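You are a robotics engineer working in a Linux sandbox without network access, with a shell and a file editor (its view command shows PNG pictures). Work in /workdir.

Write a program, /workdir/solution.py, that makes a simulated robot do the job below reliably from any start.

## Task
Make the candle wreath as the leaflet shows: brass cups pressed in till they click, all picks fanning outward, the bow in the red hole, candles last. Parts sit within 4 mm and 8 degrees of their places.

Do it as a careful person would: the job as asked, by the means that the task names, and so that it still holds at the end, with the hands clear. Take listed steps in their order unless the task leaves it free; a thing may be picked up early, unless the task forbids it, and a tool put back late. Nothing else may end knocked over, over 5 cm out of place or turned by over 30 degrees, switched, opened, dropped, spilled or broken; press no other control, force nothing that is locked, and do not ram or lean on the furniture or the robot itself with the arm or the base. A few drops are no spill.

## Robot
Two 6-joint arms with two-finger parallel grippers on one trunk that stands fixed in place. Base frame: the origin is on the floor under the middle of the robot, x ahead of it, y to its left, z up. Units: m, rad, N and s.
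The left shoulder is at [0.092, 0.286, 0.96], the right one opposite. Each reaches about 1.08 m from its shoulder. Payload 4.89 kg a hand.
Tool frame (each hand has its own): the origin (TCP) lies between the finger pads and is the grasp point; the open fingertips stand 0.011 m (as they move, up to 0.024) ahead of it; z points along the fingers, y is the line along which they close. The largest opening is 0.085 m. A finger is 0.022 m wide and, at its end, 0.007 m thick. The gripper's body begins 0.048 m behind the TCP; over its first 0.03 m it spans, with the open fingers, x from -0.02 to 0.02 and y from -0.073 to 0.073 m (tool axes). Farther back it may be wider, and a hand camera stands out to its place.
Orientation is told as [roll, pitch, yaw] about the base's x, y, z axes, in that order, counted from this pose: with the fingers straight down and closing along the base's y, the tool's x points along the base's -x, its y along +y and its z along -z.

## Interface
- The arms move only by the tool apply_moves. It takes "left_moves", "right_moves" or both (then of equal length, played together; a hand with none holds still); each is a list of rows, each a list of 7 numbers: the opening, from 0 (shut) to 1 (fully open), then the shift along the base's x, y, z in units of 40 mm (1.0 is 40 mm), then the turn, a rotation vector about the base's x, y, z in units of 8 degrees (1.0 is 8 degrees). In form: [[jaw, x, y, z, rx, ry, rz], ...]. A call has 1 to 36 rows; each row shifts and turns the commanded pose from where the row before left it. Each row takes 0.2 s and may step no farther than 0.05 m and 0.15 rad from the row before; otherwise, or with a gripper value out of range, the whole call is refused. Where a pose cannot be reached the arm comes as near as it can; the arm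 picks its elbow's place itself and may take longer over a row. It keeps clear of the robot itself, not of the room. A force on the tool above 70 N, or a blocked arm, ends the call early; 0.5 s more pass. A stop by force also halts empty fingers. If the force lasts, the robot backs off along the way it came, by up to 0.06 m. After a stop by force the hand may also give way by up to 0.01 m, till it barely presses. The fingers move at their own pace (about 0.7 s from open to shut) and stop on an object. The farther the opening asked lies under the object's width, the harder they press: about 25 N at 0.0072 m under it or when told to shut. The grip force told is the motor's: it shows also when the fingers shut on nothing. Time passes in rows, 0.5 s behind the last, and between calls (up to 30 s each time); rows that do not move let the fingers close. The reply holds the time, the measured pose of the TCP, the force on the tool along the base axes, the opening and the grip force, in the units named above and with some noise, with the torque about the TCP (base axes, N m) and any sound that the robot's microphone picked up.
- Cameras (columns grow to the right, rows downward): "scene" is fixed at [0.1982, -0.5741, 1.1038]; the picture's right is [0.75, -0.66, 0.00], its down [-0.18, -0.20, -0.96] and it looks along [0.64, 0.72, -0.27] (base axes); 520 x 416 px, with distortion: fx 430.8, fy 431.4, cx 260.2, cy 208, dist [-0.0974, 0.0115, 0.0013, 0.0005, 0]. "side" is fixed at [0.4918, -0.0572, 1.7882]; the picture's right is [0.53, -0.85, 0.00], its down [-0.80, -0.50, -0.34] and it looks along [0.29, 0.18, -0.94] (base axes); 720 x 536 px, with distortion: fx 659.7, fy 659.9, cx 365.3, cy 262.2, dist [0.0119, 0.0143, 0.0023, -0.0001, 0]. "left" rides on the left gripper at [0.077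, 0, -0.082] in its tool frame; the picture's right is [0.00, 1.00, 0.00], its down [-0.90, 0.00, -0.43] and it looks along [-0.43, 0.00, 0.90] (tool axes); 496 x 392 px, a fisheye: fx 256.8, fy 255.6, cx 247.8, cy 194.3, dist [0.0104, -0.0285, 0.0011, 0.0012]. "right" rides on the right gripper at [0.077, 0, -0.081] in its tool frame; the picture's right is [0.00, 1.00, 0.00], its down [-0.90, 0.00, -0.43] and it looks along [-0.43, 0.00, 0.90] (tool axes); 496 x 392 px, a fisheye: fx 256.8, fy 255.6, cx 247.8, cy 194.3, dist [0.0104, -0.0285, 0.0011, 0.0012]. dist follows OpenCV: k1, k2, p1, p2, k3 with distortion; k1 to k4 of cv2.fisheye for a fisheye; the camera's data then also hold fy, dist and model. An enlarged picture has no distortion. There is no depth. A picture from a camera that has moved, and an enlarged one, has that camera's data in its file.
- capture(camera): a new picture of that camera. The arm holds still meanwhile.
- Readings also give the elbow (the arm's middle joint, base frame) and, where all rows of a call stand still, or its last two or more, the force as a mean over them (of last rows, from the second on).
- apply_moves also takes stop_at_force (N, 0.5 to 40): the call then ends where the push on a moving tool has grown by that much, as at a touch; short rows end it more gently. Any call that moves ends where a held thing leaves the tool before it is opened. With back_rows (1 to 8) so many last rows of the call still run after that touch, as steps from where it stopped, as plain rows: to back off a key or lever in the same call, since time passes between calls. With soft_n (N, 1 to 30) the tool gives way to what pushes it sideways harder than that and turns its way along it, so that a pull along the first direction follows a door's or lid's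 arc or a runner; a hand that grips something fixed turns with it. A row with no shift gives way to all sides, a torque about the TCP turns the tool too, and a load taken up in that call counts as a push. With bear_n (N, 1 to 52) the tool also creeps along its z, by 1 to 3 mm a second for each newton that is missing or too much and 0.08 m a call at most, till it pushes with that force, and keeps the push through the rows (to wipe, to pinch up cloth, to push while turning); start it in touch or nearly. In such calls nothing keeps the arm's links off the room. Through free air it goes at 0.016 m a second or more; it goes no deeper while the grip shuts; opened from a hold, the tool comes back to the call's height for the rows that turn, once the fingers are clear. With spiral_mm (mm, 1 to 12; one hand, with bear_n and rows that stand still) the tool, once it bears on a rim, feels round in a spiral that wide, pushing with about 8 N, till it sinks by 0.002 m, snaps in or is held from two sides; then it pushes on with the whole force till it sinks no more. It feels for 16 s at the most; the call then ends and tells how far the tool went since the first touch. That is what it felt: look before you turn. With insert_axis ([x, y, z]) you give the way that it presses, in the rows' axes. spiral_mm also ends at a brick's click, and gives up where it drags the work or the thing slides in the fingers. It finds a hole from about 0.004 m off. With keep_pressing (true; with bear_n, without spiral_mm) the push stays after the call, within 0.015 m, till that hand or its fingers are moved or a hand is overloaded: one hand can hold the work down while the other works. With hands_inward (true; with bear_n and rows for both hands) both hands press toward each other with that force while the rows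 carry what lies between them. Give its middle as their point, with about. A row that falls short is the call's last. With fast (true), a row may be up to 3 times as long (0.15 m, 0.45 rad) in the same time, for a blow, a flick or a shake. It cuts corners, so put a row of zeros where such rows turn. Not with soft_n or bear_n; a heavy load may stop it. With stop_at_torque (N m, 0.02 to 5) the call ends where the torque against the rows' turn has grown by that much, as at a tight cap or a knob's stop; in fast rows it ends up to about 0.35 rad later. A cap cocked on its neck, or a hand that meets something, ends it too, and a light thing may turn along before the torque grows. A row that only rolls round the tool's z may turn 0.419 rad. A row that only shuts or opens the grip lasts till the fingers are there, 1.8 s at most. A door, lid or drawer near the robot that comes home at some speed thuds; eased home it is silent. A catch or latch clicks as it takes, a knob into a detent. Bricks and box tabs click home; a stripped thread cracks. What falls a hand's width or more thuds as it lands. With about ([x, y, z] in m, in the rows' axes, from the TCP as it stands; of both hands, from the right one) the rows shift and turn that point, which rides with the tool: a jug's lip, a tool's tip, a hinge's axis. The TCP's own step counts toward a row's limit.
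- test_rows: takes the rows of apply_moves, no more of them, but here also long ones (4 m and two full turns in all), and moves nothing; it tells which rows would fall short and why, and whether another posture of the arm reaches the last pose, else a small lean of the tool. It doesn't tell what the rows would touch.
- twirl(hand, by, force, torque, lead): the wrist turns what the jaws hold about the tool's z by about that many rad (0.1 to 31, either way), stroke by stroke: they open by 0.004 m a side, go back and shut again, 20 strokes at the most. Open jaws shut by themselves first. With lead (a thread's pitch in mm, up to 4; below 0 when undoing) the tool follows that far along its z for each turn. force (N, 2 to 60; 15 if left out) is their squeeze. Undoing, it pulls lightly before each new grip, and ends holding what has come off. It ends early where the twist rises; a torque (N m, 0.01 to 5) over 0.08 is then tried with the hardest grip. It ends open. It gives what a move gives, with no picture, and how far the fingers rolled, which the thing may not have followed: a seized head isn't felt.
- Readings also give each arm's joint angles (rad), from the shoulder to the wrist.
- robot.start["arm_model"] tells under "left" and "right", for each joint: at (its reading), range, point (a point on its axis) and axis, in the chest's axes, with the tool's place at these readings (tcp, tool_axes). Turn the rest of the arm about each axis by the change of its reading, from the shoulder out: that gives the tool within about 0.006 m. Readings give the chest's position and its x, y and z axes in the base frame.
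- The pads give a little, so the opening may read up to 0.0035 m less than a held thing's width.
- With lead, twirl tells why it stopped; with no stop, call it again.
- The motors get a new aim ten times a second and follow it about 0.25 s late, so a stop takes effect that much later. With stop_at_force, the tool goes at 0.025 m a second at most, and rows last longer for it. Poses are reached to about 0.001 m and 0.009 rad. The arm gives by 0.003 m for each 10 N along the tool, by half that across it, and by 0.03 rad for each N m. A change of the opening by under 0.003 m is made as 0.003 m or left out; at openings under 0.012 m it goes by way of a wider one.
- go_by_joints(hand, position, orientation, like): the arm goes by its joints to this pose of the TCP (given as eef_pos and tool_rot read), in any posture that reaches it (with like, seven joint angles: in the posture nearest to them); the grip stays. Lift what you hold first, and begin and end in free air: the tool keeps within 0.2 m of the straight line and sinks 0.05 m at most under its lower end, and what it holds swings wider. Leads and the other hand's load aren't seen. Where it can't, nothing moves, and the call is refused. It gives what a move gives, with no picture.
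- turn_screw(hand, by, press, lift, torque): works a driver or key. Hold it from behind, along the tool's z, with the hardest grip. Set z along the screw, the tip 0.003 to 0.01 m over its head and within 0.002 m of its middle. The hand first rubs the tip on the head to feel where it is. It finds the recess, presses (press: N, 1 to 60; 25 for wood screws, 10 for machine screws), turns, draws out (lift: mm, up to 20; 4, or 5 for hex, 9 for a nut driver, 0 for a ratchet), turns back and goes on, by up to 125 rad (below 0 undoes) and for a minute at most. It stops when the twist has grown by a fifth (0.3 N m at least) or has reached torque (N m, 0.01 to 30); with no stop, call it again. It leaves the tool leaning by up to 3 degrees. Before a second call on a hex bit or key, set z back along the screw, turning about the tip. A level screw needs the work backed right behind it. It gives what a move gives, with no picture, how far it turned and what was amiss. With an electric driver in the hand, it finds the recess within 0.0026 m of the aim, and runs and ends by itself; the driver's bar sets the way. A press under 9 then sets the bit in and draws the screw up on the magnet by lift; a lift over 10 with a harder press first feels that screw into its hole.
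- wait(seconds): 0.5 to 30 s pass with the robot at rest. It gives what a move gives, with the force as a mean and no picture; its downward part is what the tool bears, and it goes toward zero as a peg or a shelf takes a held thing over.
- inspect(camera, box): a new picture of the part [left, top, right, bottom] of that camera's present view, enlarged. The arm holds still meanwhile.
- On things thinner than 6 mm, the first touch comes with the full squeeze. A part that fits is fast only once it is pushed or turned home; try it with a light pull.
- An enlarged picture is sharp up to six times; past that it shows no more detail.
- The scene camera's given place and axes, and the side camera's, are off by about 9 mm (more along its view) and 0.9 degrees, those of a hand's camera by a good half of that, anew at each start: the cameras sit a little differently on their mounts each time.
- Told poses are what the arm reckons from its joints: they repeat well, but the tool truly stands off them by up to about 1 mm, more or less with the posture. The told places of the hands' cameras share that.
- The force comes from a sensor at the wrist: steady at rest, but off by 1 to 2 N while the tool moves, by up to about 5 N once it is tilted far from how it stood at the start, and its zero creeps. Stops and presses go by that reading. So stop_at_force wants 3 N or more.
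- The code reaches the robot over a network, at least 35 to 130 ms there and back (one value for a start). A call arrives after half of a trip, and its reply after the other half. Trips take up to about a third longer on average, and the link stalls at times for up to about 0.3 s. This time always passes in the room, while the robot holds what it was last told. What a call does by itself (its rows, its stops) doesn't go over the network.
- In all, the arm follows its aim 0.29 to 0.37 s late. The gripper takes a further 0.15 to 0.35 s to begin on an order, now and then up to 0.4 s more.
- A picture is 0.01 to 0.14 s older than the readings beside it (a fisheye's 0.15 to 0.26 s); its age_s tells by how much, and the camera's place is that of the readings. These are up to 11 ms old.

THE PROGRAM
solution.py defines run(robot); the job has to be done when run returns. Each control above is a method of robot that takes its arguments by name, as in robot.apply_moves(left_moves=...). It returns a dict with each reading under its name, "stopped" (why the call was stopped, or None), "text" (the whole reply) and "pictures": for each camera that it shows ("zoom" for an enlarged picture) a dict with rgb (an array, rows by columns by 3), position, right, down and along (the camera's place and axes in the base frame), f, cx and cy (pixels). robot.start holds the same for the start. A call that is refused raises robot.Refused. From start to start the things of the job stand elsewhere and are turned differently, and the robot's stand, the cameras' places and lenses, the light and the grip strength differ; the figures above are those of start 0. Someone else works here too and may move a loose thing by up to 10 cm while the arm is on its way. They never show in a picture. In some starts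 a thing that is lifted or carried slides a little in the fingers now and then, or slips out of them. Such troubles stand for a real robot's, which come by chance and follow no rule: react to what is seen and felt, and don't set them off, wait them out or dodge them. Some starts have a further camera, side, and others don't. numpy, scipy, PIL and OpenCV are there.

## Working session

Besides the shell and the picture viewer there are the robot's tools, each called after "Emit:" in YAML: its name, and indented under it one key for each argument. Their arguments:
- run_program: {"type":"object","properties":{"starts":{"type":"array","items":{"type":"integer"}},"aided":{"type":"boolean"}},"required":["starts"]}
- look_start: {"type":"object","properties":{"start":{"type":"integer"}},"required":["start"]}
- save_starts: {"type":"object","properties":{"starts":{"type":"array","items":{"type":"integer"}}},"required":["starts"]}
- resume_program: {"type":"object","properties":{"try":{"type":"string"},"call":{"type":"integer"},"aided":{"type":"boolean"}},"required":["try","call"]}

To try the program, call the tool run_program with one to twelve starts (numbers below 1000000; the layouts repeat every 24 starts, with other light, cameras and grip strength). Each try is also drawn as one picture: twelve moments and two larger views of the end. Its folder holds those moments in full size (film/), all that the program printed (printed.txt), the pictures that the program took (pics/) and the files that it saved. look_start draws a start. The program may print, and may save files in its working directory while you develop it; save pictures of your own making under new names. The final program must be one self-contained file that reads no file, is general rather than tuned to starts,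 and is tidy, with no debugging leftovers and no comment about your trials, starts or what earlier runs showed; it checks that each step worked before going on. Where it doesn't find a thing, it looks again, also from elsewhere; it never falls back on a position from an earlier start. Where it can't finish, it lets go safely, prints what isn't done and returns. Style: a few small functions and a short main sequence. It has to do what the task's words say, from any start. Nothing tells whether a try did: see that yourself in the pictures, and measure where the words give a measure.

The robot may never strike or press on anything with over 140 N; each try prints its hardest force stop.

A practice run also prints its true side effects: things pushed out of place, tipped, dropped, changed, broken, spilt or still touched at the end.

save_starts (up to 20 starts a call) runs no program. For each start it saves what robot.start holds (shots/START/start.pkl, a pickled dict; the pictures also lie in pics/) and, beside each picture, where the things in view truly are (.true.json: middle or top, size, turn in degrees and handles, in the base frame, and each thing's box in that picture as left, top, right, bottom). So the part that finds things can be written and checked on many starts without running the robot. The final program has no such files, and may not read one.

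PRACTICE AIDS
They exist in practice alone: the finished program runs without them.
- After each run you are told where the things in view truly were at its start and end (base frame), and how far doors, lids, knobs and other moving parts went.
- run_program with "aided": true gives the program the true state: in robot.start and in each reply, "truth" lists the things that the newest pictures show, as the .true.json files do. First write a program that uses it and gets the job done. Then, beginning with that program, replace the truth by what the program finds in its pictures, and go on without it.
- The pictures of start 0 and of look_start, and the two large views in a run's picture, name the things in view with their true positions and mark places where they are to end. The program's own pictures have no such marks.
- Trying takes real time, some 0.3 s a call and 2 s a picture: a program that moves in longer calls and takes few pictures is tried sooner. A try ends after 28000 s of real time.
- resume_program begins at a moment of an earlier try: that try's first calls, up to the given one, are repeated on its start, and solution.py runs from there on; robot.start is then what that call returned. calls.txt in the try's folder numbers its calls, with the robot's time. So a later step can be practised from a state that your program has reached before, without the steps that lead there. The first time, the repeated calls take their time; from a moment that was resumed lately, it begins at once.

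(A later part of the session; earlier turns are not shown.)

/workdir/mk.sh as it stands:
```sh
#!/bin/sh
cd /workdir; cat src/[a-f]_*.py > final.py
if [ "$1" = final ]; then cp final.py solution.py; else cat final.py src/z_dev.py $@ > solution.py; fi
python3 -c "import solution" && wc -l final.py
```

```bash
cd /workdir && cat src/e_act.py src/z_dev.py
```

```text
# ---------------------------------------------------------------- looking round

def sight_ring(arm, hover):
    """The ring and the camera's mounting error as seen from round the ring, and the pictures."""
    arm.travel([*hover, 0, 0, 0], opening=FULL_OPEN)
    ring = spot_ring(arm.picture())
    ring = arm.ring if ring is None else ring
    if ring is None:
        return None, []
    pics = [arm.picture(ring[:3], 33 / distance) for yaw, tilt, distance
            in ((0, 32, 0.25), (-70, 12, 0.27), (0, 0, 0.27), (70, 12, 0.27))
            if arm.face(ring[:3], arm.bearing(ring[:3]) + yaw * arm.side, tilt, distance)]
    return fit_ring(pics, ring), pics


def calibrate(arm):
    """Finds the ring, and by it the camera's mounting and the colour of the board's wood."""
    for x, y, z in ((0.66, 0.05, 1.08), (0.6, 0.15, 1.15), (0.68, -0.05, 1.02), (0.55, 0, 1.05)):
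        fit, pics = sight_ring(arm, [x, y * arm.side, z])
        if fit:
            arm.ring, arm.mount = fit
            pics = [remount(pic, arm.mount) for pic in pics]
            arm.ring[3] += 22.5 * red_hole(pics, arm.ring)
            board = arm.ring[:3] - RING_HEIGHT * UP + square(0.028, 15)
            arm.wood = np.median([sample(pic, pic["rgb"], board[None]) for pic in pics], (0, 1, 2))
            return
    raise Trouble("the ring is not in sight")


def follow_ring(bench):
    """Looks whether the ring has been pushed, and if so takes over its new place."""
    bench.clear_for(bench.arms[0])
    fit, _ = sight_ring(bench.arms[0], bench.ring[:3] + [-0.14, 0, 0.31])
    if fit and np.linalg.norm((fit[0] - bench.ring)[:2]) > 0.003:
        x, y, _, bearing = fit[0] - bench.ring
        for arm in bench.arms:
            arm.ring += [x, y, 0, wrap(16 * bearing) / 16]
        for part in bench.parts:
            if part.hole is not None:
                part.at = seat_of(bench.ring, part.kind, part.hole)


def rack_views(arm, yaw):
    """Pictures of the racks on this arm's side of the ring."""
    pics = [arm.picture() for x, y, tilt in ((0, 0.2, 0), (0, 0.34, 0), (0.1, 0.3, 10),
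                                             (-0.06, 0.27, -15))
            if arm.face(arm.ring[:3] + [x, y * arm.side, 0], yaw * arm.side, tilt, 0.3)]
    arm.park()
    return pics


def survey(bench, wanted):
    """Finds the wanted parts in their racks, and searches the board for any that are not there."""
    for yaw in (0, 35):
        for arm in bench.arms:
            arm.park()
        pics = [pic for arm in bench.arms for pic in rack_views(arm, yaw)]
        bench.parts = find_parts(pics, bench.ring, wanted)
        if len(bench.parts) == len(wanted):
            break
    bench.racks = rack_balls(bench.parts, bench.ring[2])
    for kind in (Counter(wanted) - Counter(part.kind for part in bench.parts)).elements():
        bench.parts.append(search(bench, Part(kind, bench.ring[:3])))


def look_round(bench, arm, part, point, close):
    """The best match for a loose part in views from all sides of a point, or None."""
    bench.clear_for(arm)
    point = np.r_[point[:2], arm.ring[2] - 0.01]
    arm.opening = FULL_OPEN
    pics = [arm.picture(point if close else None) for yaw, tilt
            in ((-130, 5), (-65, 15), (0, -10), (0, 25), (65, 15), (130, 5))
            if arm.face(point, arm.bearing(point) + yaw, tilt, 0.25)]
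    found = len(pics) > 2 and find_loose(pics, part.kind, point, 0.07 if close else 0.16,
                                         arm.ring, bench.others(part))
    return found if found and found.score > (0.22 if close else 0.18) else None


def search(bench, part):
    """Finds a part that is not where it was: first near that place, then all over the board."""
    best = None
    for point in (part.at, *(bench.ring[:3] + [0, y, 0] for y in (0, 0.27, -0.27))):
        found = look_round(bench, bench.arms[int(point[1] < 0)], part, point, close=False)
        if found and (best is None or found.score > best.score):
            best = found
        if best and best.score > 0.24:
            break
    if best is None:
        raise Trouble(f"the {part.kind} is nowhere in sight")
    return best


def close_up(arm, part):
    return arm.picture(part.point([15 if part.shape.spray else 0, 0, part.shape.grips[0]]))


def measure(arm, part):
    """A part in a hole as it truly stands, seen from the hand's place or other sides; or None."""
    part = replace(part, at=np.r_[part.at[:2], arm.ring[2] + RACK_TOP - mm(part.shape.socket)
                                  if part.hole is None else seat_of(arm.ring, part.kind, 0)[2]])
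    pic, bearing = close_up(arm, part), arm.bearing(part.at)
    seen = None if part.kind == "bow" else locate(pic, part)
    beside = sorted(wrap(part.yaw + np.array([90, -90, 0, 45, -45]) - bearing), key=abs)
    for yaw in [yaw for yaw in beside if abs(yaw) < 120][:3]:
        if seen is None and arm.face(part.at + 0.02 * UP, bearing + yaw, 15, 0.25):
            seen = locate(close_up(arm, part), part)
    if seen and seen.shape.spray:
        seen.yaw = spray_yaw(pic, seen)
    return seen if seen and seen.yaw is not None else None


def look_at(bench, plan, part):
    """The part as the plan's arm sees it from close by, or None."""
    if part.loose or plan.pose is None:
        return look_round(bench, plan.arm, part, part.balls[:, :3].mean(axis=0), close=True)
    bench.clear_for(plan.arm)
    plan.arm.travel(over(plan.arm, plan.pose), opening=opening_for(part))
    return measure(plan.arm, part)


def update(part, seen):
    """Takes over what a look showed; False if it showed nothing."""
    if seen:
        vars(part).update(vars(seen))
    return bool(seen)


# ---------------------------------------------------------------- moving a part

def raised(pose, height):
    return np.r_[pose[:3] + height * UP, pose[3:]]


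def over(arm, pose):
    """The pose at the height at which the empty hand travels."""
    lowest = (hand_balls(FULL_OPEN)[:, :3] @ tool_axes(*pose[3:])[2]).min()
    return raised(pose, arm.ring[2] + TRAVEL - lowest - pose[2])


def lower(arm, distance, force=7):
    """Goes down until the push has grown by the force."""
    arm.go(arm.aim[:3] - distance * UP, step=0.004, rest=0, stop_at_force=force)


def holds(arm, part):
    return abs(arm.width - mm(part.shape.width)) < 0.0045


def let_go(arm, part):
    arm.go(opening=opening_for(part))
    arm.travel(raised(arm.place, 0.04), over(arm, arm.goal), step=0.02)


def take(arm, part, pose):
    """Grips the part; returns its foot and its axes in the tool's frame, or None."""
    arm.travel(over(arm, pose), raised(pose, 0.05), opening=opening_for(part))
    if arm.go(pose, step=0.01, stop_at_force=8)["stopped"]:
        if arm.place[2] > pose[2] + 0.005:
            return None
        arm.go(raised(arm.place, 0.001))
    arm.go(opening=0)
    return grasp_of(part, arm.place, arm.axes) if holds(arm, part) else None


def carry(arm, part, pose, obstacles):
    """Lifts the part over all that is on its way and brings it over a pose; True if still held."""
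    start, way = arm.goal, np.linspace(arm.place[:2], pose[:2], 20)
    near = obstacles[cdist(obstacles[:, :2], way).min(axis=1) < 0.075]
    top = max((near[:, 2] + near[:, 3]).max(initial=0), arm.ring[2] + 0.03)
    height = top + mm(part.shape.pivot + 45)
    legs = [([raised(start, 0.02), raised(start, max(0.02, height - start[2]))], 0.02),
            ([raised(pose, height - pose[2]), raised(pose, mm(part.shape.peg + 30))], 0.04)]
    for poses, step in legs:
        stopped = arm.go(*poses, step=step)["stopped"]
        if not holds(arm, part):
            return False
        if stopped:
            raise Trouble(f"the {part.kind} caught on something: {stopped}")
    return True


def look_in_hand(arm, part, grasp):
    """The grasp as it is now."""
    pic = arm.picture(arm.place + 0.05 * arm.axes[:, 2] + 0.02 * arm.axes[:, 0], 120)
    foot, axes = shift_in_hand(pic, part.shape, arm.place + arm.axes @ grasp[0],
                               arm.axes @ grasp[1], arm.axes[:, 1])
    return (foot - arm.place) @ arm.axes, arm.axes.T @ axes


def seat(arm, part, level):
    """With the part lowered onto its hole, tells whether it is home, at this level of the TCP.
    A cup or a candle is felt in if need be, and a cup pressed until it clicks."""
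    clicks = arm.clicks
    if not part.shape.spray and arm.place[2] > level + (0.008 if part.kind == "cup" else 0.004):
        arm.go(rest=2, bear_n=12, spiral_mm=4, insert_axis=[0, 0, -1])
    if part.kind != "cup":
        return arm.place[2] < level + 0.005
    for force in (22, 35):
        if arm.clicks == clicks and arm.place[2] < level + 0.009:
            lower(arm, 0.02, force)
    return arm.clicks > clicks


def insert(arm, part, grasp, goal, obstacles):
    """Lowers the held part into its hole, trying round it if it misses; True once it is home."""
    depth = mm(part.shape.peg + part.shape.socket)
    for nudge in ((0, 0), (3, 0), (-3, 0), (0, 3), (0, -3), (6, 0), (-6, 0)):
        home = put_pose(arm, look_in_hand(arm, part, grasp), goal)
        if pose_cost(arm, home, goal, obstacles) > 110:
            break
        home[:3] += turn(home[3]) @ mm([*nudge, 0])
        arm.go(raised(home, depth + 0.025), raised(home, depth + 0.008), step=0.02)
        if holds(arm, part):
            lower(arm, depth + 0.014)
        if holds(arm, part) and seat(arm, part, home[2]):
            return True
        if not holds(arm, part):
            break
        arm.go(raised(arm.place, 0.015), step=0.01)
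    return False


def set_down(arm, part, grasp, obstacles):
    """Brings the held part inside the ring and lowers it onto the board."""
    _, goal = best_put(arm, grasp, resting_places(arm.ring, part.kind), obstacles, arm.pose[3])
    if carry(arm, part, put_pose(arm, grasp, goal), obstacles):
        lower(arm, 0.08, force=6)


def transfer(bench, plan, part):
    """Carries the plan out and lets go. A part that did not reach its hole is noted as loose
    where the hand left it, unless that was at its old place."""
    arm, goal, obstacles = plan.arm, plan.goal, bench.obstacles(part)
    grasp, home = take(arm, part, plan.pose), False
    if grasp and goal.hole is not None and carry(arm, part, put_pose(arm, grasp, goal), obstacles):
        home = insert(arm, part, grasp, goal, obstacles)
        if not home and holds(arm, part):
            grasp = look_in_hand(arm, part, grasp)
    if grasp and not home and holds(arm, part):
        set_down(arm, part, grasp, obstacles)
    if home:
        update(part, replace(goal, lie=None))
    elif np.linalg.norm((arm.place - plan.pose[:3])[:2]) > 0.01:
        update(part, Part(part.kind, arm.place, lie=np.eye(3)))
    let_go(arm, part)
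    return home


def sits_right(part, ring, hole):
    off_yaw = abs(wrap(part.yaw - ring[3] - 22.5 * hole)) if part.shape.spray else 0
    return (part.hole == hole and off_yaw < 7
            and np.linalg.norm((part.at - holes(ring)[hole])[:2]) < 0.004)


def fit(bench, part, hole):
    """Works on a part until it is seen to sit right in its hole; True if it went astray."""
    astray = False
    for attempt in range(10):
        plan = plan_move(bench, bench.arms, part, hole, attempt // 2)
        arm, seen = plan.arm, update(part, look_at(bench, plan, part))
        if seen and not sits_right(part, arm.ring, hole):
            plan = plan_move(bench, [arm], part, hole, attempt // 2)
            if plan.cost > 140:
                continue
            seen = (update(part, measure(arm, part)) if transfer(bench, plan, part)
                    else not part.loose)
        if not seen:
            astray = True
            follow_ring(bench)
            update(part, search(bench, part))
        elif sits_right(part, arm.ring, hole):
            return astray
    raise Trouble(f"the {part.kind} cannot be fitted")


def do_step(bench, kind, free_holes):
    """Fits a part; if it went astray, sets right what it may have knocked on the way."""
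    if fit(bench, choose(bench, kind, free_holes), free_holes[0]):
        for part in [part for part in bench.parts if part.hole is not None and part.kind != "cup"]:
            fit(bench, part, part.hole)


def withdraw(arm):
    """Sets down what the hand still holds and moves the hand out of the way."""
    if arm.opening == 0:
        if arm.width > 0.005:
            lower(arm, 0.13, force=5)
        arm.go(opening=min(FULL_OPEN, arm.width + 0.015))
    if arm.ring is not None and arm.place[2] < over(arm, arm.pose)[2]:
        arm.go(over(arm, arm.pose), step=0.02)
    arm.park()


def run(robot):
    bench = Bench([Arm(robot, "left"), Arm(robot, "right")])
    steps = [(kind, numbers[i:]) for kind, numbers in LEAFLET for i in range(len(numbers))]
    try:
        for arm in bench.arms:
            bench.clear_for(arm)
            calibrate(arm)
        survey(bench, [kind for kind, _ in steps])
        while steps:
            do_step(bench, *steps[0])
            steps.pop(0)
        print("The wreath is finished.")
    except (Trouble, robot.Refused) as trouble:
        print(f"Stopped: {trouble}. Not done:",
              ", ".join(f"{kind} in hole {numbers[0]}" for kind, numbers in steps))
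    for arm in bench.arms:
        withdraw(arm)


# ======== development logging
import pickle, sys, time, traceback
LOG=[];TXT=[];REPLIES=[];RESUME=None
def _stack():
    f=sys._getframe(2);out=[]
    while f and len(out)<6:
        if f.f_code.co_name not in('go','travel','picture','<listcomp>','w','close_up','lower'):out.append(f.f_code.co_name)
        f=f.f_back
    return out
class Proxy:
    def __init__(s,r):
        s.r=r;s.start=r.start;s.Refused=r.Refused;s.t=0;s.n=0;s.truth=None;s.old=[]
        if RESUME:
            s.old=pickle.load(open('/workdir/runs/%s/replies.pkl'%RESUME[0],'rb'))[:RESUME[1]+1];s.start=s.old[0][1]
        REPLIES.append(('start',s.start))
    def __getattr__(s,name):
        def call(**kw):
            if s.n+1<len(s.old):
                assert s.old[s.n+1][0]==name,(s.n+1,name,s.old[s.n+1][0]);r=s.old[s.n+1][1]
            else:r=getattr(s.r,name)(**kw)
            REPLIES.append((name,dict(r,pictures={k:v for k,v in r['pictures'].items() if name in('capture','inspect')})))
            s.n+=1;s.truth=r.get('truth') or s.truth
            if name=='apply_moves':
                h='left' if 'left_moves' in kw else 'right';s.t=r['t']
                x=[l for l in r['text'].split('\n') if not l.startswith(('left_','right_','chest','t:','stopped in')) and 'joints allow' not in l]
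                TXT.append('  %d %s %.0f %s %s %s F%s w%.4f %s %s %s'%(s.n,h[0],r['t'],_stack()[0],r[h+'_eef_pos'],np.degrees(r[h+'_tool_rot']).round(1),r[h+'_contact_force'],r[h+'_gripper_width'],{k:v for k,v in kw.items() if 'moves' not in k} or '',(r['stopped'] or '')[:100],' '.join(x)[:200]))
                if 'thud' in r['text'] or 'left the' in (r['stopped'] or ''):print(TXT[-1])
            return r
        return call
_pic=Arm.picture
def _picture(self,*a,**k):
    p=_pic(self,*a,**k)
    LOG.append(dict({k:v for k,v in p.items() if k not in SHADES and k not in('clear','edges')},arm=self.name,p=self.place,R=self.axes,tag=(lambda:_stack())()[1:],ringpose=self.ring,woodcol=self.wood,truth=self.robot.truth,t=self.robot.t,n=self.robot.n,cur=dict(CUR),w=self.width))
    TXT.append('  %d PIC %d %s'%(self.robot.n,len(LOG)-1,LOG[-1]['tag'][:2]))
    return p
Arm.picture=_picture
CUR={}
def _short(v):
    if isinstance(v,Part):return '%s(%s y%s t%.0f h%s s%.2f)'%(v.kind,v.at.round(4).tolist(),None if v.yaw is None else round(wrap(v.yaw),1),slant_of(v.axes),v.hole,v.score)
    if isinstance(v,Plan):return 'plan(%s c%.1f %s -> %s)'%(v.arm.name,v.cost,_short(v.pose),_short(v.goal))
    if isinstance(v,np.ndarray):return str(v.round(3).tolist())
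    if isinstance(v,(tuple,list)):return '['+' '.join(_short(x) for x in v)+']'
    return str(v)
def _wrap(name):
    f=globals()[name]
    def w(*a,**k):
        t=time.process_time();r=f(*a,**k);TXT.append('%s -> %s (%.1fs)'%(name,_short(r),time.process_time()-t));CUR[name]=_plain(r);return r
    globals()[name]=w
def _plain(v):
    if isinstance(v,Part):return dict(vars(v))
    if isinstance(v,Plan):return dict(vars(v),arm=v.arm.name,goal=_plain(v.goal))
    if isinstance(v,(tuple,list)):return [_plain(x) for x in v]
    return v
for _n in('fit_ring','find_parts','choose','measure','take','insert','seat','find_loose','fit'):
    if _n in globals():_wrap(_n)
_tr=transfer
def transfer(bench,plan,part):
    TXT.append('TRANSFER '+_short([part,plan]));CUR['plan']=_plain(plan);CUR['part']=_plain(part)
    if part.loose or part.hole is not None:print(plan.arm.robot.n,'again',part.kind,'t%.0f s%.2f c%.0f ->'%(slant_of(part.axes),part.score,plan.cost),plan.goal.hole)
    return _tr(bench,plan,part)
_sh=shift_in_hand
def shift_in_hand(pic,shape,foot,axes,pad):
    f,a=_sh(pic,shape,foot,axes,pad)
    if f is not foot:
        TXT.append('SHIFT %s %s %.0f'%(CUR['part']['kind'],((f-foot)*1e3).round(),slant_of(axes.T@a)));print(len(LOG)-1,TXT[-1])
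    return f,a
_lr=look_round
def look_round(bench,arm,part,point,close):
    CUR['look']=dict(kind=part.kind,point=point,close=close,parts=_plain(bench.others(part)),id=arm.robot.n)
    r=_lr(bench,arm,part,point,close);CUR.pop('look');return r
_run=run
def run(robot):
    try:_run(Proxy(robot))
    except Exception:traceback.print_exc(file=sys.stdout)
    finally:
        pickle.dump(LOG,open('log.pkl','wb'));open('log.txt','w').write('\n'.join(TXT)+'\n');pickle.dump(REPLIES,open('replies.pkl','wb'))
```

```bash
cd /workdir && ./mk.sh && ls runs && ls runs/015 | head -30
```

```text
1164 final.py
003_start1
004_start0
005_start3
006_start3
007_start0
007_start10
007_start2
007_start5
008_start5
009_start5
010_start5
011_start2
011_start7
012_start1
013_start11
013_start12
013_start4
013_start6
013_start8
013_start9
014_start1
014_start12
015_start13
015_start14
015_start15
015_start16
015_start17
015_start18
015_start19
015_start20
015_start21
015_start22
016_start4
016_start6
016_start8
016_start9ls: cannot access 'runs/015': No such file or directory
```

Emit:
run_program:
  starts: [14,16,13,19]
  aided: true

```text
start 14: the program ran to its end; ended at 561 s after 308 calls; force stops 0; side effects: none; picture: runs/017_start14/film.png
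truly, at the start (base frame, m): dinner candle middle [0.925, -0.149, 0.79], turned -90.0 degrees; dinner candle middle [0.925, -0.2, 0.79], turned -90.0 degrees; dinner candle middle [0.925, -0.251, 0.79], turned -90.0 degrees; willow pick middle [0.835, 0.376, 0.769], turned 90.0 degrees; willow pick middle [0.833, -0.325, 0.769], turned -90.0 degrees; willow pick middle [0.671, 0.375, 0.769], turned 90.0 degrees; bud pick middle [0.67, -0.326, 0.769], turned -90.0 degrees; bud pick middle [0.67, -0.205, 0.769], turned -90.0 degrees; bud pick middle [0.752, 0.255, 0.769], turned 90.0 degrees; fern pick middle [0.752, -0.206, 0.769], turned -90.0 degrees; fern pick middle [0.752, -0.325, 0.769], turned -90.0 degrees; fern pick middle [0.67, 0.256, 0.769], turned 90.0 degrees; berry pick middle [0.833, -0.206, 0.769], turned -90.0 degrees; berry pick middle [0.753, 0.376, 0.769], turned 90.0 degrees; berry pick middle [0.835, 0.256, 0.769], turned 90.0 degrees; bow pick middle [0.925, -0.336, 0.777], turned -90.0 degrees
truly, at the end (base frame, m): dinner candle middle [0.895, 0.026, 0.818], turned -50.0 degrees; dinner candle middle [0.763, 0.113, 0.818], turned -90.0 degrees; dinner candle middle [0.764, -0.062, 0.818], turned -90.0 degrees; willow pick middle [0.709, 0.117, 0.773], turned 135.0 degrees; willow pick middle [0.8, -0.104, 0.773], turned -90.0 degrees; willow pick middle [0.919, 0.075, 0.773], turned 25.0 degrees; bud pick middle [0.891, 0.117, 0.773], turned 45.0 degrees; bud pick middle [0.851, -0.093, 0.774], turned -65.0 degrees; bud pick middle [0.681, 0.074, 0.773], turned 158.0 degrees; fern pick middle [0.892, -0.066, 0.773], turned -45.0 degrees; fern pick middle [0.682, -0.026, 0.773], turned -154.0 degrees; fern pick middle [0.85, 0.144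, 0.773], turned 67.0 degrees; berry pick middle [0.708, -0.066, 0.773], turned -135.0 degrees; berry pick middle [0.919, -0.025, 0.773], turned -23.0 degrees; berry pick middle [0.8, 0.154, 0.773], turned 91.0 degrees; bow pick middle [0.672, 0.025, 0.781], turned -179.0 degrees
The wreath is finished.

start 16: the program ran to its end; ended at 564 s after 306 calls; force stops 0; side effects: none; picture: runs/017_start16/film.png
truly, at the start (base frame, m): dinner candle middle [0.925, -0.149, 0.79], turned -90.0 degrees; dinner candle middle [0.925, -0.2, 0.79], turned -90.0 degrees; dinner candle middle [0.925, -0.251, 0.79], turned -90.0 degrees; willow pick middle [0.835, 0.376, 0.769], turned 90.0 degrees; willow pick middle [0.833, -0.325, 0.769], turned -90.0 degrees; willow pick middle [0.671, 0.375, 0.769], turned 90.0 degrees; bud pick middle [0.67, -0.326, 0.769], turned -90.0 degrees; bud pick middle [0.67, -0.205, 0.769], turned -90.0 degrees; bud pick middle [0.752, 0.255, 0.769], turned 90.0 degrees; fern pick middle [0.752, -0.206, 0.769], turned -90.0 degrees; fern pick middle [0.752, -0.325, 0.769], turned -90.0 degrees; fern pick middle [0.67, 0.256, 0.769], turned 90.0 degrees; berry pick middle [0.833, -0.206, 0.769], turned -90.0 degrees; berry pick middle [0.753, 0.376, 0.769], turned 90.0 degrees; berry pick middle [0.835, 0.256, 0.769], turned 90.0 degrees; bow pick middle [0.925, -0.336, 0.777], turned -90.0 degrees
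truly, at the end (base frame, m): dinner candle middle [0.894, 0.025, 0.818], turned -70.0 degrees; dinner candle middle [0.764, -0.063, 0.818], turned -70.0 degrees; dinner candle middle [0.763, 0.112, 0.818], turned -90.0 degrees; willow pick middle [0.918, 0.076, 0.773], turned 26.0 degrees; willow pick middle [0.799, -0.104, 0.773], turned -91.0 degrees; willow pick middle [0.708, 0.116, 0.773], turned 135.0 degrees; bud pick middle [0.851, -0.093, 0.774], turned -65.0 degrees; bud pick middle [0.891, 0.116, 0.773], turned 45.0 degrees; bud pick middle [0.682, 0.076, 0.773], turned 155.0 degrees; fern pick middle [0.892, -0.066, 0.773], turned -45.0 degrees; fern pick middle [0.682, -0.027, 0.773], turned -152.0 degrees; fern pick middle [0.851, 0.143, 0.774], turned 65.0 degrees; berry pick middle [0.708, -0.066, 0.773], turned -135.0 degrees; berry pick middle [0.918, -0.026, 0.773], turned -24.0 degrees; berry pick middle [0.8, 0.154, 0.773], turned 91.0 degrees; bow pick middle [0.672, 0.025, 0.781], turned 180.0 degrees
31 SHIFT willow [ 1.  0. -4.] 2
40 SHIFT bud [1. 2. 1.] 4
The wreath is finished.

start 13: the program ran to its end; ended at 592 s after 307 calls; force stops 0; side effects: none; picture: runs/017_start13/film.png
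truly, at the start (base frame, m): dinner candle middle [0.925, -0.149, 0.79], turned -90.0 degrees; dinner candle middle [0.925, -0.2, 0.79], turned -90.0 degrees; dinner candle middle [0.925, -0.251, 0.79], turned -90.0 degrees; willow pick middle [0.835, 0.376, 0.769], turned 90.0 degrees; willow pick middle [0.833, -0.325, 0.769], turned -90.0 degrees; willow pick middle [0.671, 0.375, 0.769], turned 90.0 degrees; bud pick middle [0.67, -0.326, 0.769], turned -90.0 degrees; bud pick middle [0.67, -0.205, 0.769], turned -90.0 degrees; bud pick middle [0.752, 0.255, 0.769], turned 90.0 degrees; fern pick middle [0.752, -0.206, 0.769], turned -90.0 degrees; fern pick middle [0.752, -0.325, 0.769], turned -90.0 degrees; fern pick middle [0.67, 0.256, 0.769], turned 90.0 degrees; berry pick middle [0.833, -0.206, 0.769], turned -90.0 degrees; berry pick middle [0.753, 0.376, 0.769], turned 90.0 degrees; berry pick middle [0.835, 0.256, 0.769], turned 90.0 degrees; bow pick middle [0.925, -0.336, 0.777], turned -90.0 degrees
truly, at the end (base frame, m): dinner candle middle [0.763, 0.113, 0.818], turned -90.0 degrees; dinner candle middle [0.895, 0.024, 0.818], turned -110.0 degrees; dinner candle middle [0.764, -0.063, 0.818], turned -90.0 degrees; willow pick middle [0.709, 0.116, 0.773], turned 135.0 degrees; willow pick middle [0.799, -0.104, 0.773], turned -91.0 degrees; willow pick middle [0.918, 0.076, 0.773], turned 26.0 degrees; bud pick middle [0.892, 0.116, 0.773], turned 45.0 degrees; bud pick middle [0.851, -0.093, 0.774], turned -66.0 degrees; bud pick middle [0.681, 0.075, 0.773], turned 156.0 degrees; fern pick middle [0.892, -0.066, 0.773], turned -45.0 degrees; fern pick middle [0.681, -0.025, 0.773], turned -156.0 degrees; fern pick middle [0.851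, 0.143, 0.774], turned 66.0 degrees; berry pick middle [0.708, -0.066, 0.773], turned -135.0 degrees; berry pick middle [0.919, -0.026, 0.773], turned -24.0 degrees; berry pick middle [0.801, 0.154, 0.773], turned 90.0 degrees; bow pick middle [0.672, 0.025, 0.781], turned -180.0 degrees
34 SHIFT willow [ 0. -2.  1.] 4
52 SHIFT fern [0. 2. 1.] 4
The wreath is finished.

start 19: the program ran to its end; ended at 554 s after 305 calls; force stops 0; side effects: none; picture: runs/017_start19/film.png
truly, at the start (base frame, m): dinner candle middle [0.925, -0.149, 0.79], turned -90.0 degrees; dinner candle middle [0.925, -0.2, 0.79], turned -90.0 degrees; dinner candle middle [0.925, -0.251, 0.79], turned -90.0 degrees; willow pick middle [0.835, 0.376, 0.769], turned 90.0 degrees; willow pick middle [0.833, -0.325, 0.769], turned -90.0 degrees; willow pick middle [0.671, 0.375, 0.769], turned 90.0 degrees; bud pick middle [0.67, -0.326, 0.769], turned -90.0 degrees; bud pick middle [0.67, -0.205, 0.769], turned -90.0 degrees; bud pick middle [0.752, 0.255, 0.769], turned 90.0 degrees; fern pick middle [0.752, -0.206, 0.769], turned -90.0 degrees; fern pick middle [0.752, -0.325, 0.769], turned -90.0 degrees; fern pick middle [0.67, 0.256, 0.769], turned 90.0 degrees; berry pick middle [0.833, -0.206, 0.769], turned -90.0 degrees; berry pick middle [0.753, 0.376, 0.769], turned 90.0 degrees; berry pick middle [0.835, 0.256, 0.769], turned 90.0 degrees; bow pick middle [0.925, -0.336, 0.777], turned -90.0 degrees
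truly, at the end (base frame, m): dinner candle middle [0.763, 0.112, 0.818], turned -90.0 degrees; dinner candle middle [0.895, 0.024, 0.818], turned -110.0 degrees; dinner candle middle [0.764, -0.063, 0.818], turned -90.0 degrees; willow pick middle [0.708, 0.116, 0.773], turned 135.0 degrees; willow pick middle [0.798, -0.104, 0.773], turned -92.0 degrees; willow pick middle [0.918, 0.076, 0.773], turned 26.0 degrees; bud pick middle [0.85, -0.094, 0.773], turned -67.0 degrees; bud pick middle [0.891, 0.116, 0.773], turned 45.0 degrees; bud pick middle [0.681, 0.075, 0.773], turned 156.0 degrees; fern pick middle [0.892, -0.066, 0.773], turned -45.0 degrees; fern pick middle [0.681, -0.026, 0.773], turned -155.0 degrees; fern pick middle [0.851, 0.143, 0.774], turned 65.0 degrees; berry pick middle [0.708, -0.065, 0.773], turned -136.0 degrees; berry pick middle [0.918, -0.027, 0.773], turned -25.0 degrees; berry pick middle [0.799, 0.154, 0.773], turned 92.0 degrees; bow pick middle [0.672, 0.025, 0.781], turned -180.0 degrees
31 SHIFT willow [ 1. -0. -3.] 2
The wreath is finished.
```

View /workdir/runs/017_start13/film.png

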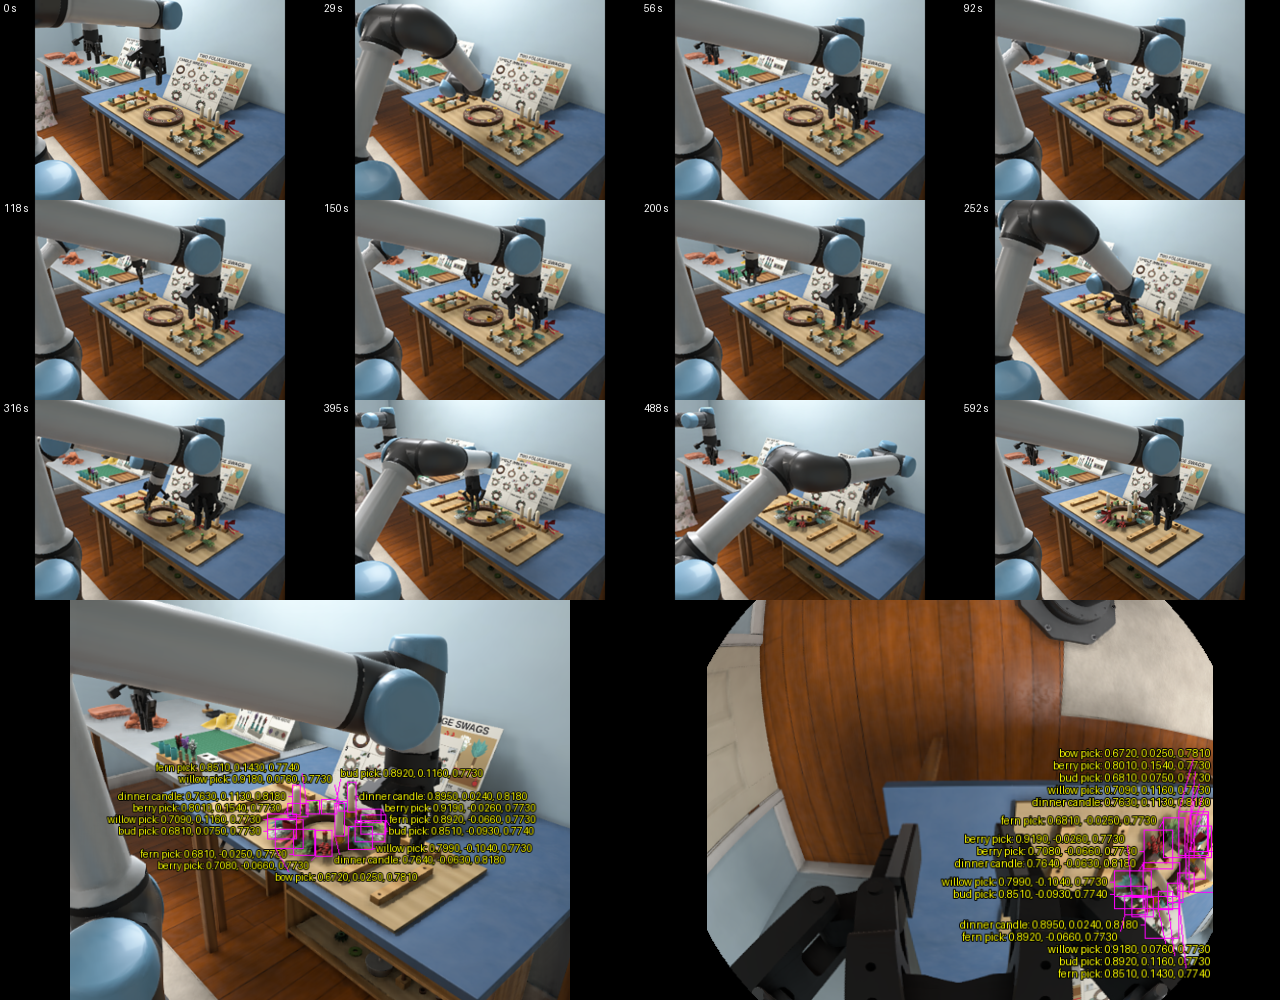

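Emit:
run_program:
  starts: [1,12,18]
  aided: true

```text
start 1: the program ran to its end; ended at 746 s after 381 calls; force stops 0; side effects: none; picture: runs/018_start1/film.png
truly, at the start (base frame, m): dinner candle middle [0.925, -0.099, 0.79], turned -90.0 degrees; dinner candle middle [0.925, -0.15, 0.79], turned -90.0 degrees; dinner candle middle [0.925, -0.201, 0.79], turned -90.0 degrees; willow pick middle [0.835, 0.426, 0.769], turned 90.0 degrees; willow pick middle [0.833, -0.275, 0.769], turned -90.0 degrees; willow pick middle [0.671, 0.425, 0.769], turned 90.0 degrees; bud pick middle [0.67, -0.276, 0.769], turned -90.0 degrees; bud pick middle [0.67, -0.155, 0.769], turned -90.0 degrees; bud pick middle [0.752, 0.305, 0.769], turned 90.0 degrees; fern pick middle [0.752, -0.156, 0.769], turned -90.0 degrees; fern pick middle [0.752, -0.275, 0.769], turned -90.0 degrees; fern pick middle [0.67, 0.306, 0.769], turned 90.0 degrees; berry pick middle [0.833, -0.156, 0.769], turned -90.0 degrees; berry pick middle [0.753, 0.426, 0.769], turned 90.0 degrees; berry pick middle [0.835, 0.306, 0.769], turned 90.0 degrees; bow pick middle [0.925, -0.286, 0.777], turned -90.0 degrees
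truly, at the end (base frame, m): dinner candle middle [0.895, 0.074, 0.818], turned -70.0 degrees; dinner candle middle [0.764, 0.162, 0.818], turned -90.0 degrees; dinner candle middle [0.764, -0.013, 0.818], turned -90.0 degrees; willow pick middle [0.708, 0.166, 0.773], turned 135.0 degrees; willow pick middle [0.798, -0.054, 0.773], turned -92.0 degrees; willow pick middle [0.92, 0.124, 0.773], turned 22.0 degrees; bud pick middle [0.85, -0.044, 0.774], turned -66.0 degrees; bud pick middle [0.892, 0.166, 0.773], turned 45.0 degrees; bud pick middle [0.681, 0.126, 0.773], turned 156.0 degrees; fern pick middle [0.681, 0.025, 0.773], turned -156.0 degrees; fern pick middle [0.892, -0.016, 0.773], turned -45.0 degrees; fern pick middle [0.851, 0.193, 0.774], turned 64.0 degrees; berry pick middle [0.708, -0.016, 0.773], turned -135.0 degrees; berry pick middle [0.918, 0.022, 0.773], turned -27.0 degrees; berry pick middle [0.803, 0.204, 0.773], turned 85.0 degrees; bow pick middle [0.672, 0.075, 0.781], turned -179.0 degrees
55 SHIFT berry [ 0. -3.  1.] 5
  225 l 431 carry [0.8306, 0.2709, 0.8779] [ -1.8 -18.   50.4] F[-0.2, 1.1, -0.7] w0.0000  stopped in row 5 (left hand): the held thing left the tool; the commanded pose is now the measured o 
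270 again berry t29 s0.44 c2 -> 12
The wreath is finished.

start 12: the program ran to its end; ended at 578 s after 315 calls; force stops 0; side effects: none; picture: runs/018_start12/film.png
truly, at the start (base frame, m): dinner candle middle [0.925, -0.149, 0.79], turned -90.0 degrees; dinner candle middle [0.925, -0.2, 0.79], turned -90.0 degrees; dinner candle middle [0.925, -0.251, 0.79], turned -90.0 degrees; willow pick middle [0.835, 0.376, 0.769], turned 90.0 degrees; willow pick middle [0.833, -0.325, 0.769], turned -90.0 degrees; willow pick middle [0.671, 0.375, 0.769], turned 90.0 degrees; bud pick middle [0.67, -0.326, 0.769], turned -90.0 degrees; bud pick middle [0.67, -0.205, 0.769], turned -90.0 degrees; bud pick middle [0.752, 0.255, 0.769], turned 90.0 degrees; fern pick middle [0.752, -0.206, 0.769], turned -90.0 degrees; fern pick middle [0.752, -0.325, 0.769], turned -90.0 degrees; fern pick middle [0.67, 0.256, 0.769], turned 90.0 degrees; berry pick middle [0.833, -0.206, 0.769], turned -90.0 degrees; berry pick middle [0.753, 0.376, 0.769], turned 90.0 degrees; berry pick middle [0.835, 0.256, 0.769], turned 90.0 degrees; bow pick middle [0.925, -0.336, 0.777], turned -90.0 degrees
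truly, at the end (base frame, m): dinner candle middle [0.763, 0.113, 0.818], turned -90.0 degrees; dinner candle middle [0.895, 0.025, 0.818], turned -110.0 degrees; dinner candle middle [0.764, -0.063, 0.818], turned -90.0 degrees; willow pick middle [0.919, 0.075, 0.773], turned 24.0 degrees; willow pick middle [0.799, -0.104, 0.773], turned -91.0 degrees; willow pick middle [0.709, 0.117, 0.773], turned 135.0 degrees; bud pick middle [0.892, 0.116, 0.773], turned 45.0 degrees; bud pick middle [0.85, -0.094, 0.773], turned -67.0 degrees; bud pick middle [0.681, 0.075, 0.773], turned 156.0 degrees; fern pick middle [0.892, -0.066, 0.773], turned -45.0 degrees; fern pick middle [0.681, -0.025, 0.773], turned -157.0 degrees; fern pick middle [0.852, 0.143, 0.774], turned 64.0 degrees; berry pick middle [0.708, -0.066, 0.773], turned -135.0 degrees; berry pick middle [0.801, 0.154, 0.773], turned 90.0 degrees; berry pick middle [0.918, -0.027, 0.773], turned -26.0 degrees; bow pick middle [0.672, 0.029, 0.781], turned 173.0 degrees
31 SHIFT willow [-1.  1.  4.] 3
55 SHIFT berry [-0.  3.  4.] 5
56 SHIFT berry [-0.  3.  3.] 5
57 SHIFT berry [0. 3. 3.] 5
The wreath is finished.

start 18: the program ran to its end; ended at 597 s after 323 calls; force stops 0; side effects: none; picture: runs/018_start18/film.png
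truly, at the start (base frame, m): dinner candle middle [0.925, -0.149, 0.79], turned -90.0 degrees; dinner candle middle [0.925, -0.2, 0.79], turned -90.0 degrees; dinner candle middle [0.925, -0.251, 0.79], turned -90.0 degrees; willow pick middle [0.835, 0.376, 0.769], turned 90.0 degrees; willow pick middle [0.833, -0.325, 0.769], turned -90.0 degrees; willow pick middle [0.671, 0.375, 0.769], turned 90.0 degrees; bud pick middle [0.67, -0.326, 0.769], turned -90.0 degrees; bud pick middle [0.67, -0.205, 0.769], turned -90.0 degrees; bud pick middle [0.752, 0.255, 0.769], turned 90.0 degrees; fern pick middle [0.752, -0.206, 0.769], turned -90.0 degrees; fern pick middle [0.752, -0.325, 0.769], turned -90.0 degrees; fern pick middle [0.67, 0.256, 0.769], turned 90.0 degrees; berry pick middle [0.833, -0.206, 0.769], turned -90.0 degrees; berry pick middle [0.753, 0.376, 0.769], turned 90.0 degrees; berry pick middle [0.835, 0.256, 0.769], turned 90.0 degrees; bow pick middle [0.925, -0.336, 0.777], turned -90.0 degrees
truly, at the end (base frame, m): dinner candle middle [0.895, 0.026, 0.818], turned -110.0 degrees; dinner candle middle [0.764, -0.062, 0.818], turned -70.0 degrees; dinner candle middle [0.763, 0.113, 0.818], turned -86.0 degrees; willow pick middle [0.918, 0.076, 0.773], turned 27.0 degrees; willow pick middle [0.8, -0.104, 0.773], turned -90.0 degrees; willow pick middle [0.709, 0.117, 0.773], turned 135.0 degrees; bud pick middle [0.891, 0.116, 0.773], turned 45.0 degrees; bud pick middle [0.85, -0.093, 0.773], turned -66.0 degrees; bud pick middle [0.681, 0.075, 0.773], turned 157.0 degrees; fern pick middle [0.892, -0.066, 0.773], turned -45.0 degrees; fern pick middle [0.681, -0.025, 0.773], turned -156.0 degrees; fern pick middle [0.85, 0.144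, 0.773], turned 67.0 degrees; berry pick middle [0.709, -0.066, 0.773], turned -135.0 degrees; berry pick middle [0.919, -0.026, 0.773], turned -23.0 degrees; berry pick middle [0.799, 0.154, 0.773], turned 92.0 degrees; bow pick middle [0.672, 0.025, 0.781], turned -180.0 degrees
28 SHIFT willow [-10.  12.   3.] 30
29 SHIFT willow [-8. 10. -5.] 25
30 SHIFT willow [-8. 10. -5.] 25
31 SHIFT willow [-7.  9. -4.] 22
32 SHIFT willow [-7.  9. -4.] 21
The wreath is finished.
```

```bash
cd /workdir && grep -n "SHIFT" runs/018_start18/log.txt | head; n=$(grep -n "SHIFT" runs/018_start18/log.txt | head -1 | cut -d: -f1); sed -n "$((n-14)),$((n+40))p" runs/018_start18/log.txt | cut -c1-230
```

```text
125:SHIFT willow [-10.  12.   3.] 30
131:SHIFT willow [-8. 10. -5.] 25
137:SHIFT willow [-8. 10. -5.] 25
143:SHIFT willow [-7.  9. -4.] 22
149:SHIFT willow [-7.  9. -4.] 21
fit -> False (0.8s)
choose -> willow([0.8333, -0.2944, 0.76] y-90.0 t3 hNone s0.39) (1.0s)
  85 l 163 park [0.4991, 0.4796, 1.03] [0.1 0.  0.4] F[0.5, -0.1, 0.0] w0.0413   
  86 r 167 look_at [0.8301, -0.2943, 0.9132] [  1.4 -18.3 -50.3] F[0.1, 0.3, -0.3] w0.0273   
  87 PIC 27 ['measure', 'look_at']
measure -> willow([0.8333, -0.2923, 0.7594] y-89.7 t2 hNone s0.84) (0.0s)
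TRANSFER [willow([0.8333, -0.2923, 0.7594] y-89.7 t2 hNone s0.84) plan(right c1.3 [0.831, -0.291, 0.804, -50.296, 18.077, 1.69] -> willow([0.8003, -0.0694, 0.7654] y-89.8 t0 h4 s0.00))]
  88 r 169 take [0.831, -0.2915, 0.8545] [  1.8 -18.3 -50.5] F[0.2, 0.3, 0.0] w0.0273   
  89 r 172 take [0.8305, -0.2916, 0.8041] [  1.8 -18.3 -50.5] F[0.6, 0.6, 0.7] w0.0273 {'stop_at_force': 8}  
  90 r 174 take [0.8306, -0.2914, 0.804] [  1.6 -18.2 -50.1] F[-0.7, -2.5, 2.0] w0.0140   
take -> [[0.012, 0.0, 0.043] [[-0.718, -0.605, -0.344], [-0.645, 0.765, -0.0], [0.263, 0.222, -0.939]]] (0.0s)
  91 r 176 carry [0.8308, -0.2906, 0.8726] [  1.8 -18.  -50.1] F[0.7, 0.1, -0.6] w0.0140   
  92 r 178 carry [0.7978, -0.0662, 0.8536] [  0.1 -19.8 -49.7] F[1.0, -0.1, -0.1] w0.0140   
  93 PIC 28 ['look_in_hand', 'insert']
SHIFT willow [-10.  12.   3.] 30
  94 r 180 insert [0.7929, -0.061, 0.8293] [ -0.4 -50.1 -49.4] F[0.6, 0.8, -0.1] w0.0140   
  95 r 182 insert [0.7929, -0.0609, 0.8215] [ -0.2 -50.2 -49.6] F[0.9, 0.2, 1.0] w0.0140 {'stop_at_force': 7} stopped in row 5 (right hand): the force on the tool changed by as much as was asked; the commanded  
seat -> False (0.0s)
  96 r 183 insert [0.7929, -0.0609, 0.8362] [ -0.3 -50.2 -49.5] F[0.7, 0.4, -0.2] w0.0140   
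  97 PIC 29 ['look_in_hand', 'insert']
SHIFT willow [-8. 10. -5.] 25
  98 r 185 insert [0.7957, -0.0656, 0.8302] [ -0.2 -44.8 -49.5] F[0.3, 0.7, -0.4] w0.0140   
  99 r 186 insert [0.7957, -0.0653, 0.8231] [ -0.2 -44.8 -49.6] F[0.9, 0.8, 0.8] w0.0140 {'stop_at_force': 7} stopped in row 5 (right hand): the force on the tool changed by as much as was asked; the commanded  
seat -> False (0.0s)
  100 r 188 insert [0.7957, -0.0654, 0.8379] [ -0.2 -44.8 -49.5] F[0.9, 0.6, -0.6] w0.0140   
  101 PIC 30 ['look_in_hand', 'insert']
SHIFT willow [-8. 10. -5.] 25
  102 r 189 insert [0.7918, -0.0601, 0.8305] [  0.5 -44.9 -50. ] F[1.0, 0.5, 0.1] w0.0140   
  103 r 191 insert [0.7923, -0.0598, 0.8225] [  0.6 -45.  -50.1] F[1.1, 1.5, 0.8] w0.0140 {'stop_at_force': 7} stopped in row 5 (right hand): the force on the tool changed by as much as was asked; the commanded  
seat -> False (0.0s)
  104 r 192 insert [0.792, -0.0599, 0.8373] [  0.5 -44.9 -50. ] F[0.7, -0.1, -0.6] w0.0140   
  105 PIC 31 ['look_in_hand', 'insert']
SHIFT willow [-7.  9. -4.] 22
  106 r 194 insert [0.796, -0.0616, 0.831] [ -0.4 -42.3 -49.4] F[0.7, 0.8, 0.1] w0.0140   
  107 r 195 insert [0.7961, -0.0615, 0.8234] [ -0.3 -42.3 -49.5] F[0.7, 0.8, 1.0] w0.0140 {'stop_at_force': 7} stopped in row 5 (right hand): the force on the tool changed by as much as was asked; the commanded  
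seat -> False (0.0s)
  108 r 197 insert [0.796, -0.0613, 0.8377] [ -0.3 -42.3 -49.4] F[0.5, 1.0, -0.5] w0.0140   
  109 PIC 32 ['look_in_hand', 'insert']
SHIFT willow [-7.  9. -4.] 21
  110 r 198 insert [0.7922, -0.0652, 0.8318] [  0.  -40.9 -49.7] F[0.9, 0.1, -0.2] w0.0140   
  111 r 200 insert [0.7922, -0.0649, 0.8104] [  0.2 -40.8 -49.7] F[0.8, 3.0, 0.4] w0.0140 {'stop_at_force': 7} stopped in row 8 (right hand): the force on the tool changed by as much as was asked; the commanded  
seat -> True (0.0s)
insert -> True (0.4s)
  112 r 202 let_go [0.7927, -0.0659, 0.8105] [  0.2 -40.8 -49.7] F[1.9, 1.0, -0.7] w0.0276   
  113 r 204 let_go [0.7924, -0.0659, 0.9104] [  0.2 -40.8 -49.7] F[0.5, 0.3, -0.3] w0.0276   
  114 PIC 33 ['measure', 'fit']
measure -> willow([0.8, -0.0706, 0.7654] y-89.6 t8 h4 s0.80) (0.0s)
fit -> False (0.7s)
choose -> willow([0.8345, 0.3446, 0.76] y85.0 t2 hNone s0.29) (0.4s)
  115 r 208 park [0.4998, -0.4799, 1.0297] [-0.1 -0.2  0.1] F[0.4, 0.2, -0.1] w0.0276   
  116 l 212 look_at [0.8331, 0.3438, 0.9125] [ -0.4 -12.6  75.3] F[-0.1, -0.4, -0.8] w0.0273   
  117 PIC 34 ['measure', 'look_at']
measure -> willow([0.8356, 0.3429, 0.76] y90.4 t2 hNone s0.75) (0.0s)
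TRANSFER [willow([0.8356, 0.3429, 0.76] y90.4 t2 hNone s0.75) plan(left c1.8 [0.835, 0.342, 0.804, 80.479, 12.538, -0.445] -> willow([0.8891, 0.0612, 0.766] y26.7 t0 h9 s0.00))]
  118 l 214 take [0.8343, 0.3419, 0.8546] [ -0.4 -12.6  80.6] F[0.4, -0.4, -0.5] w0.0273   
```

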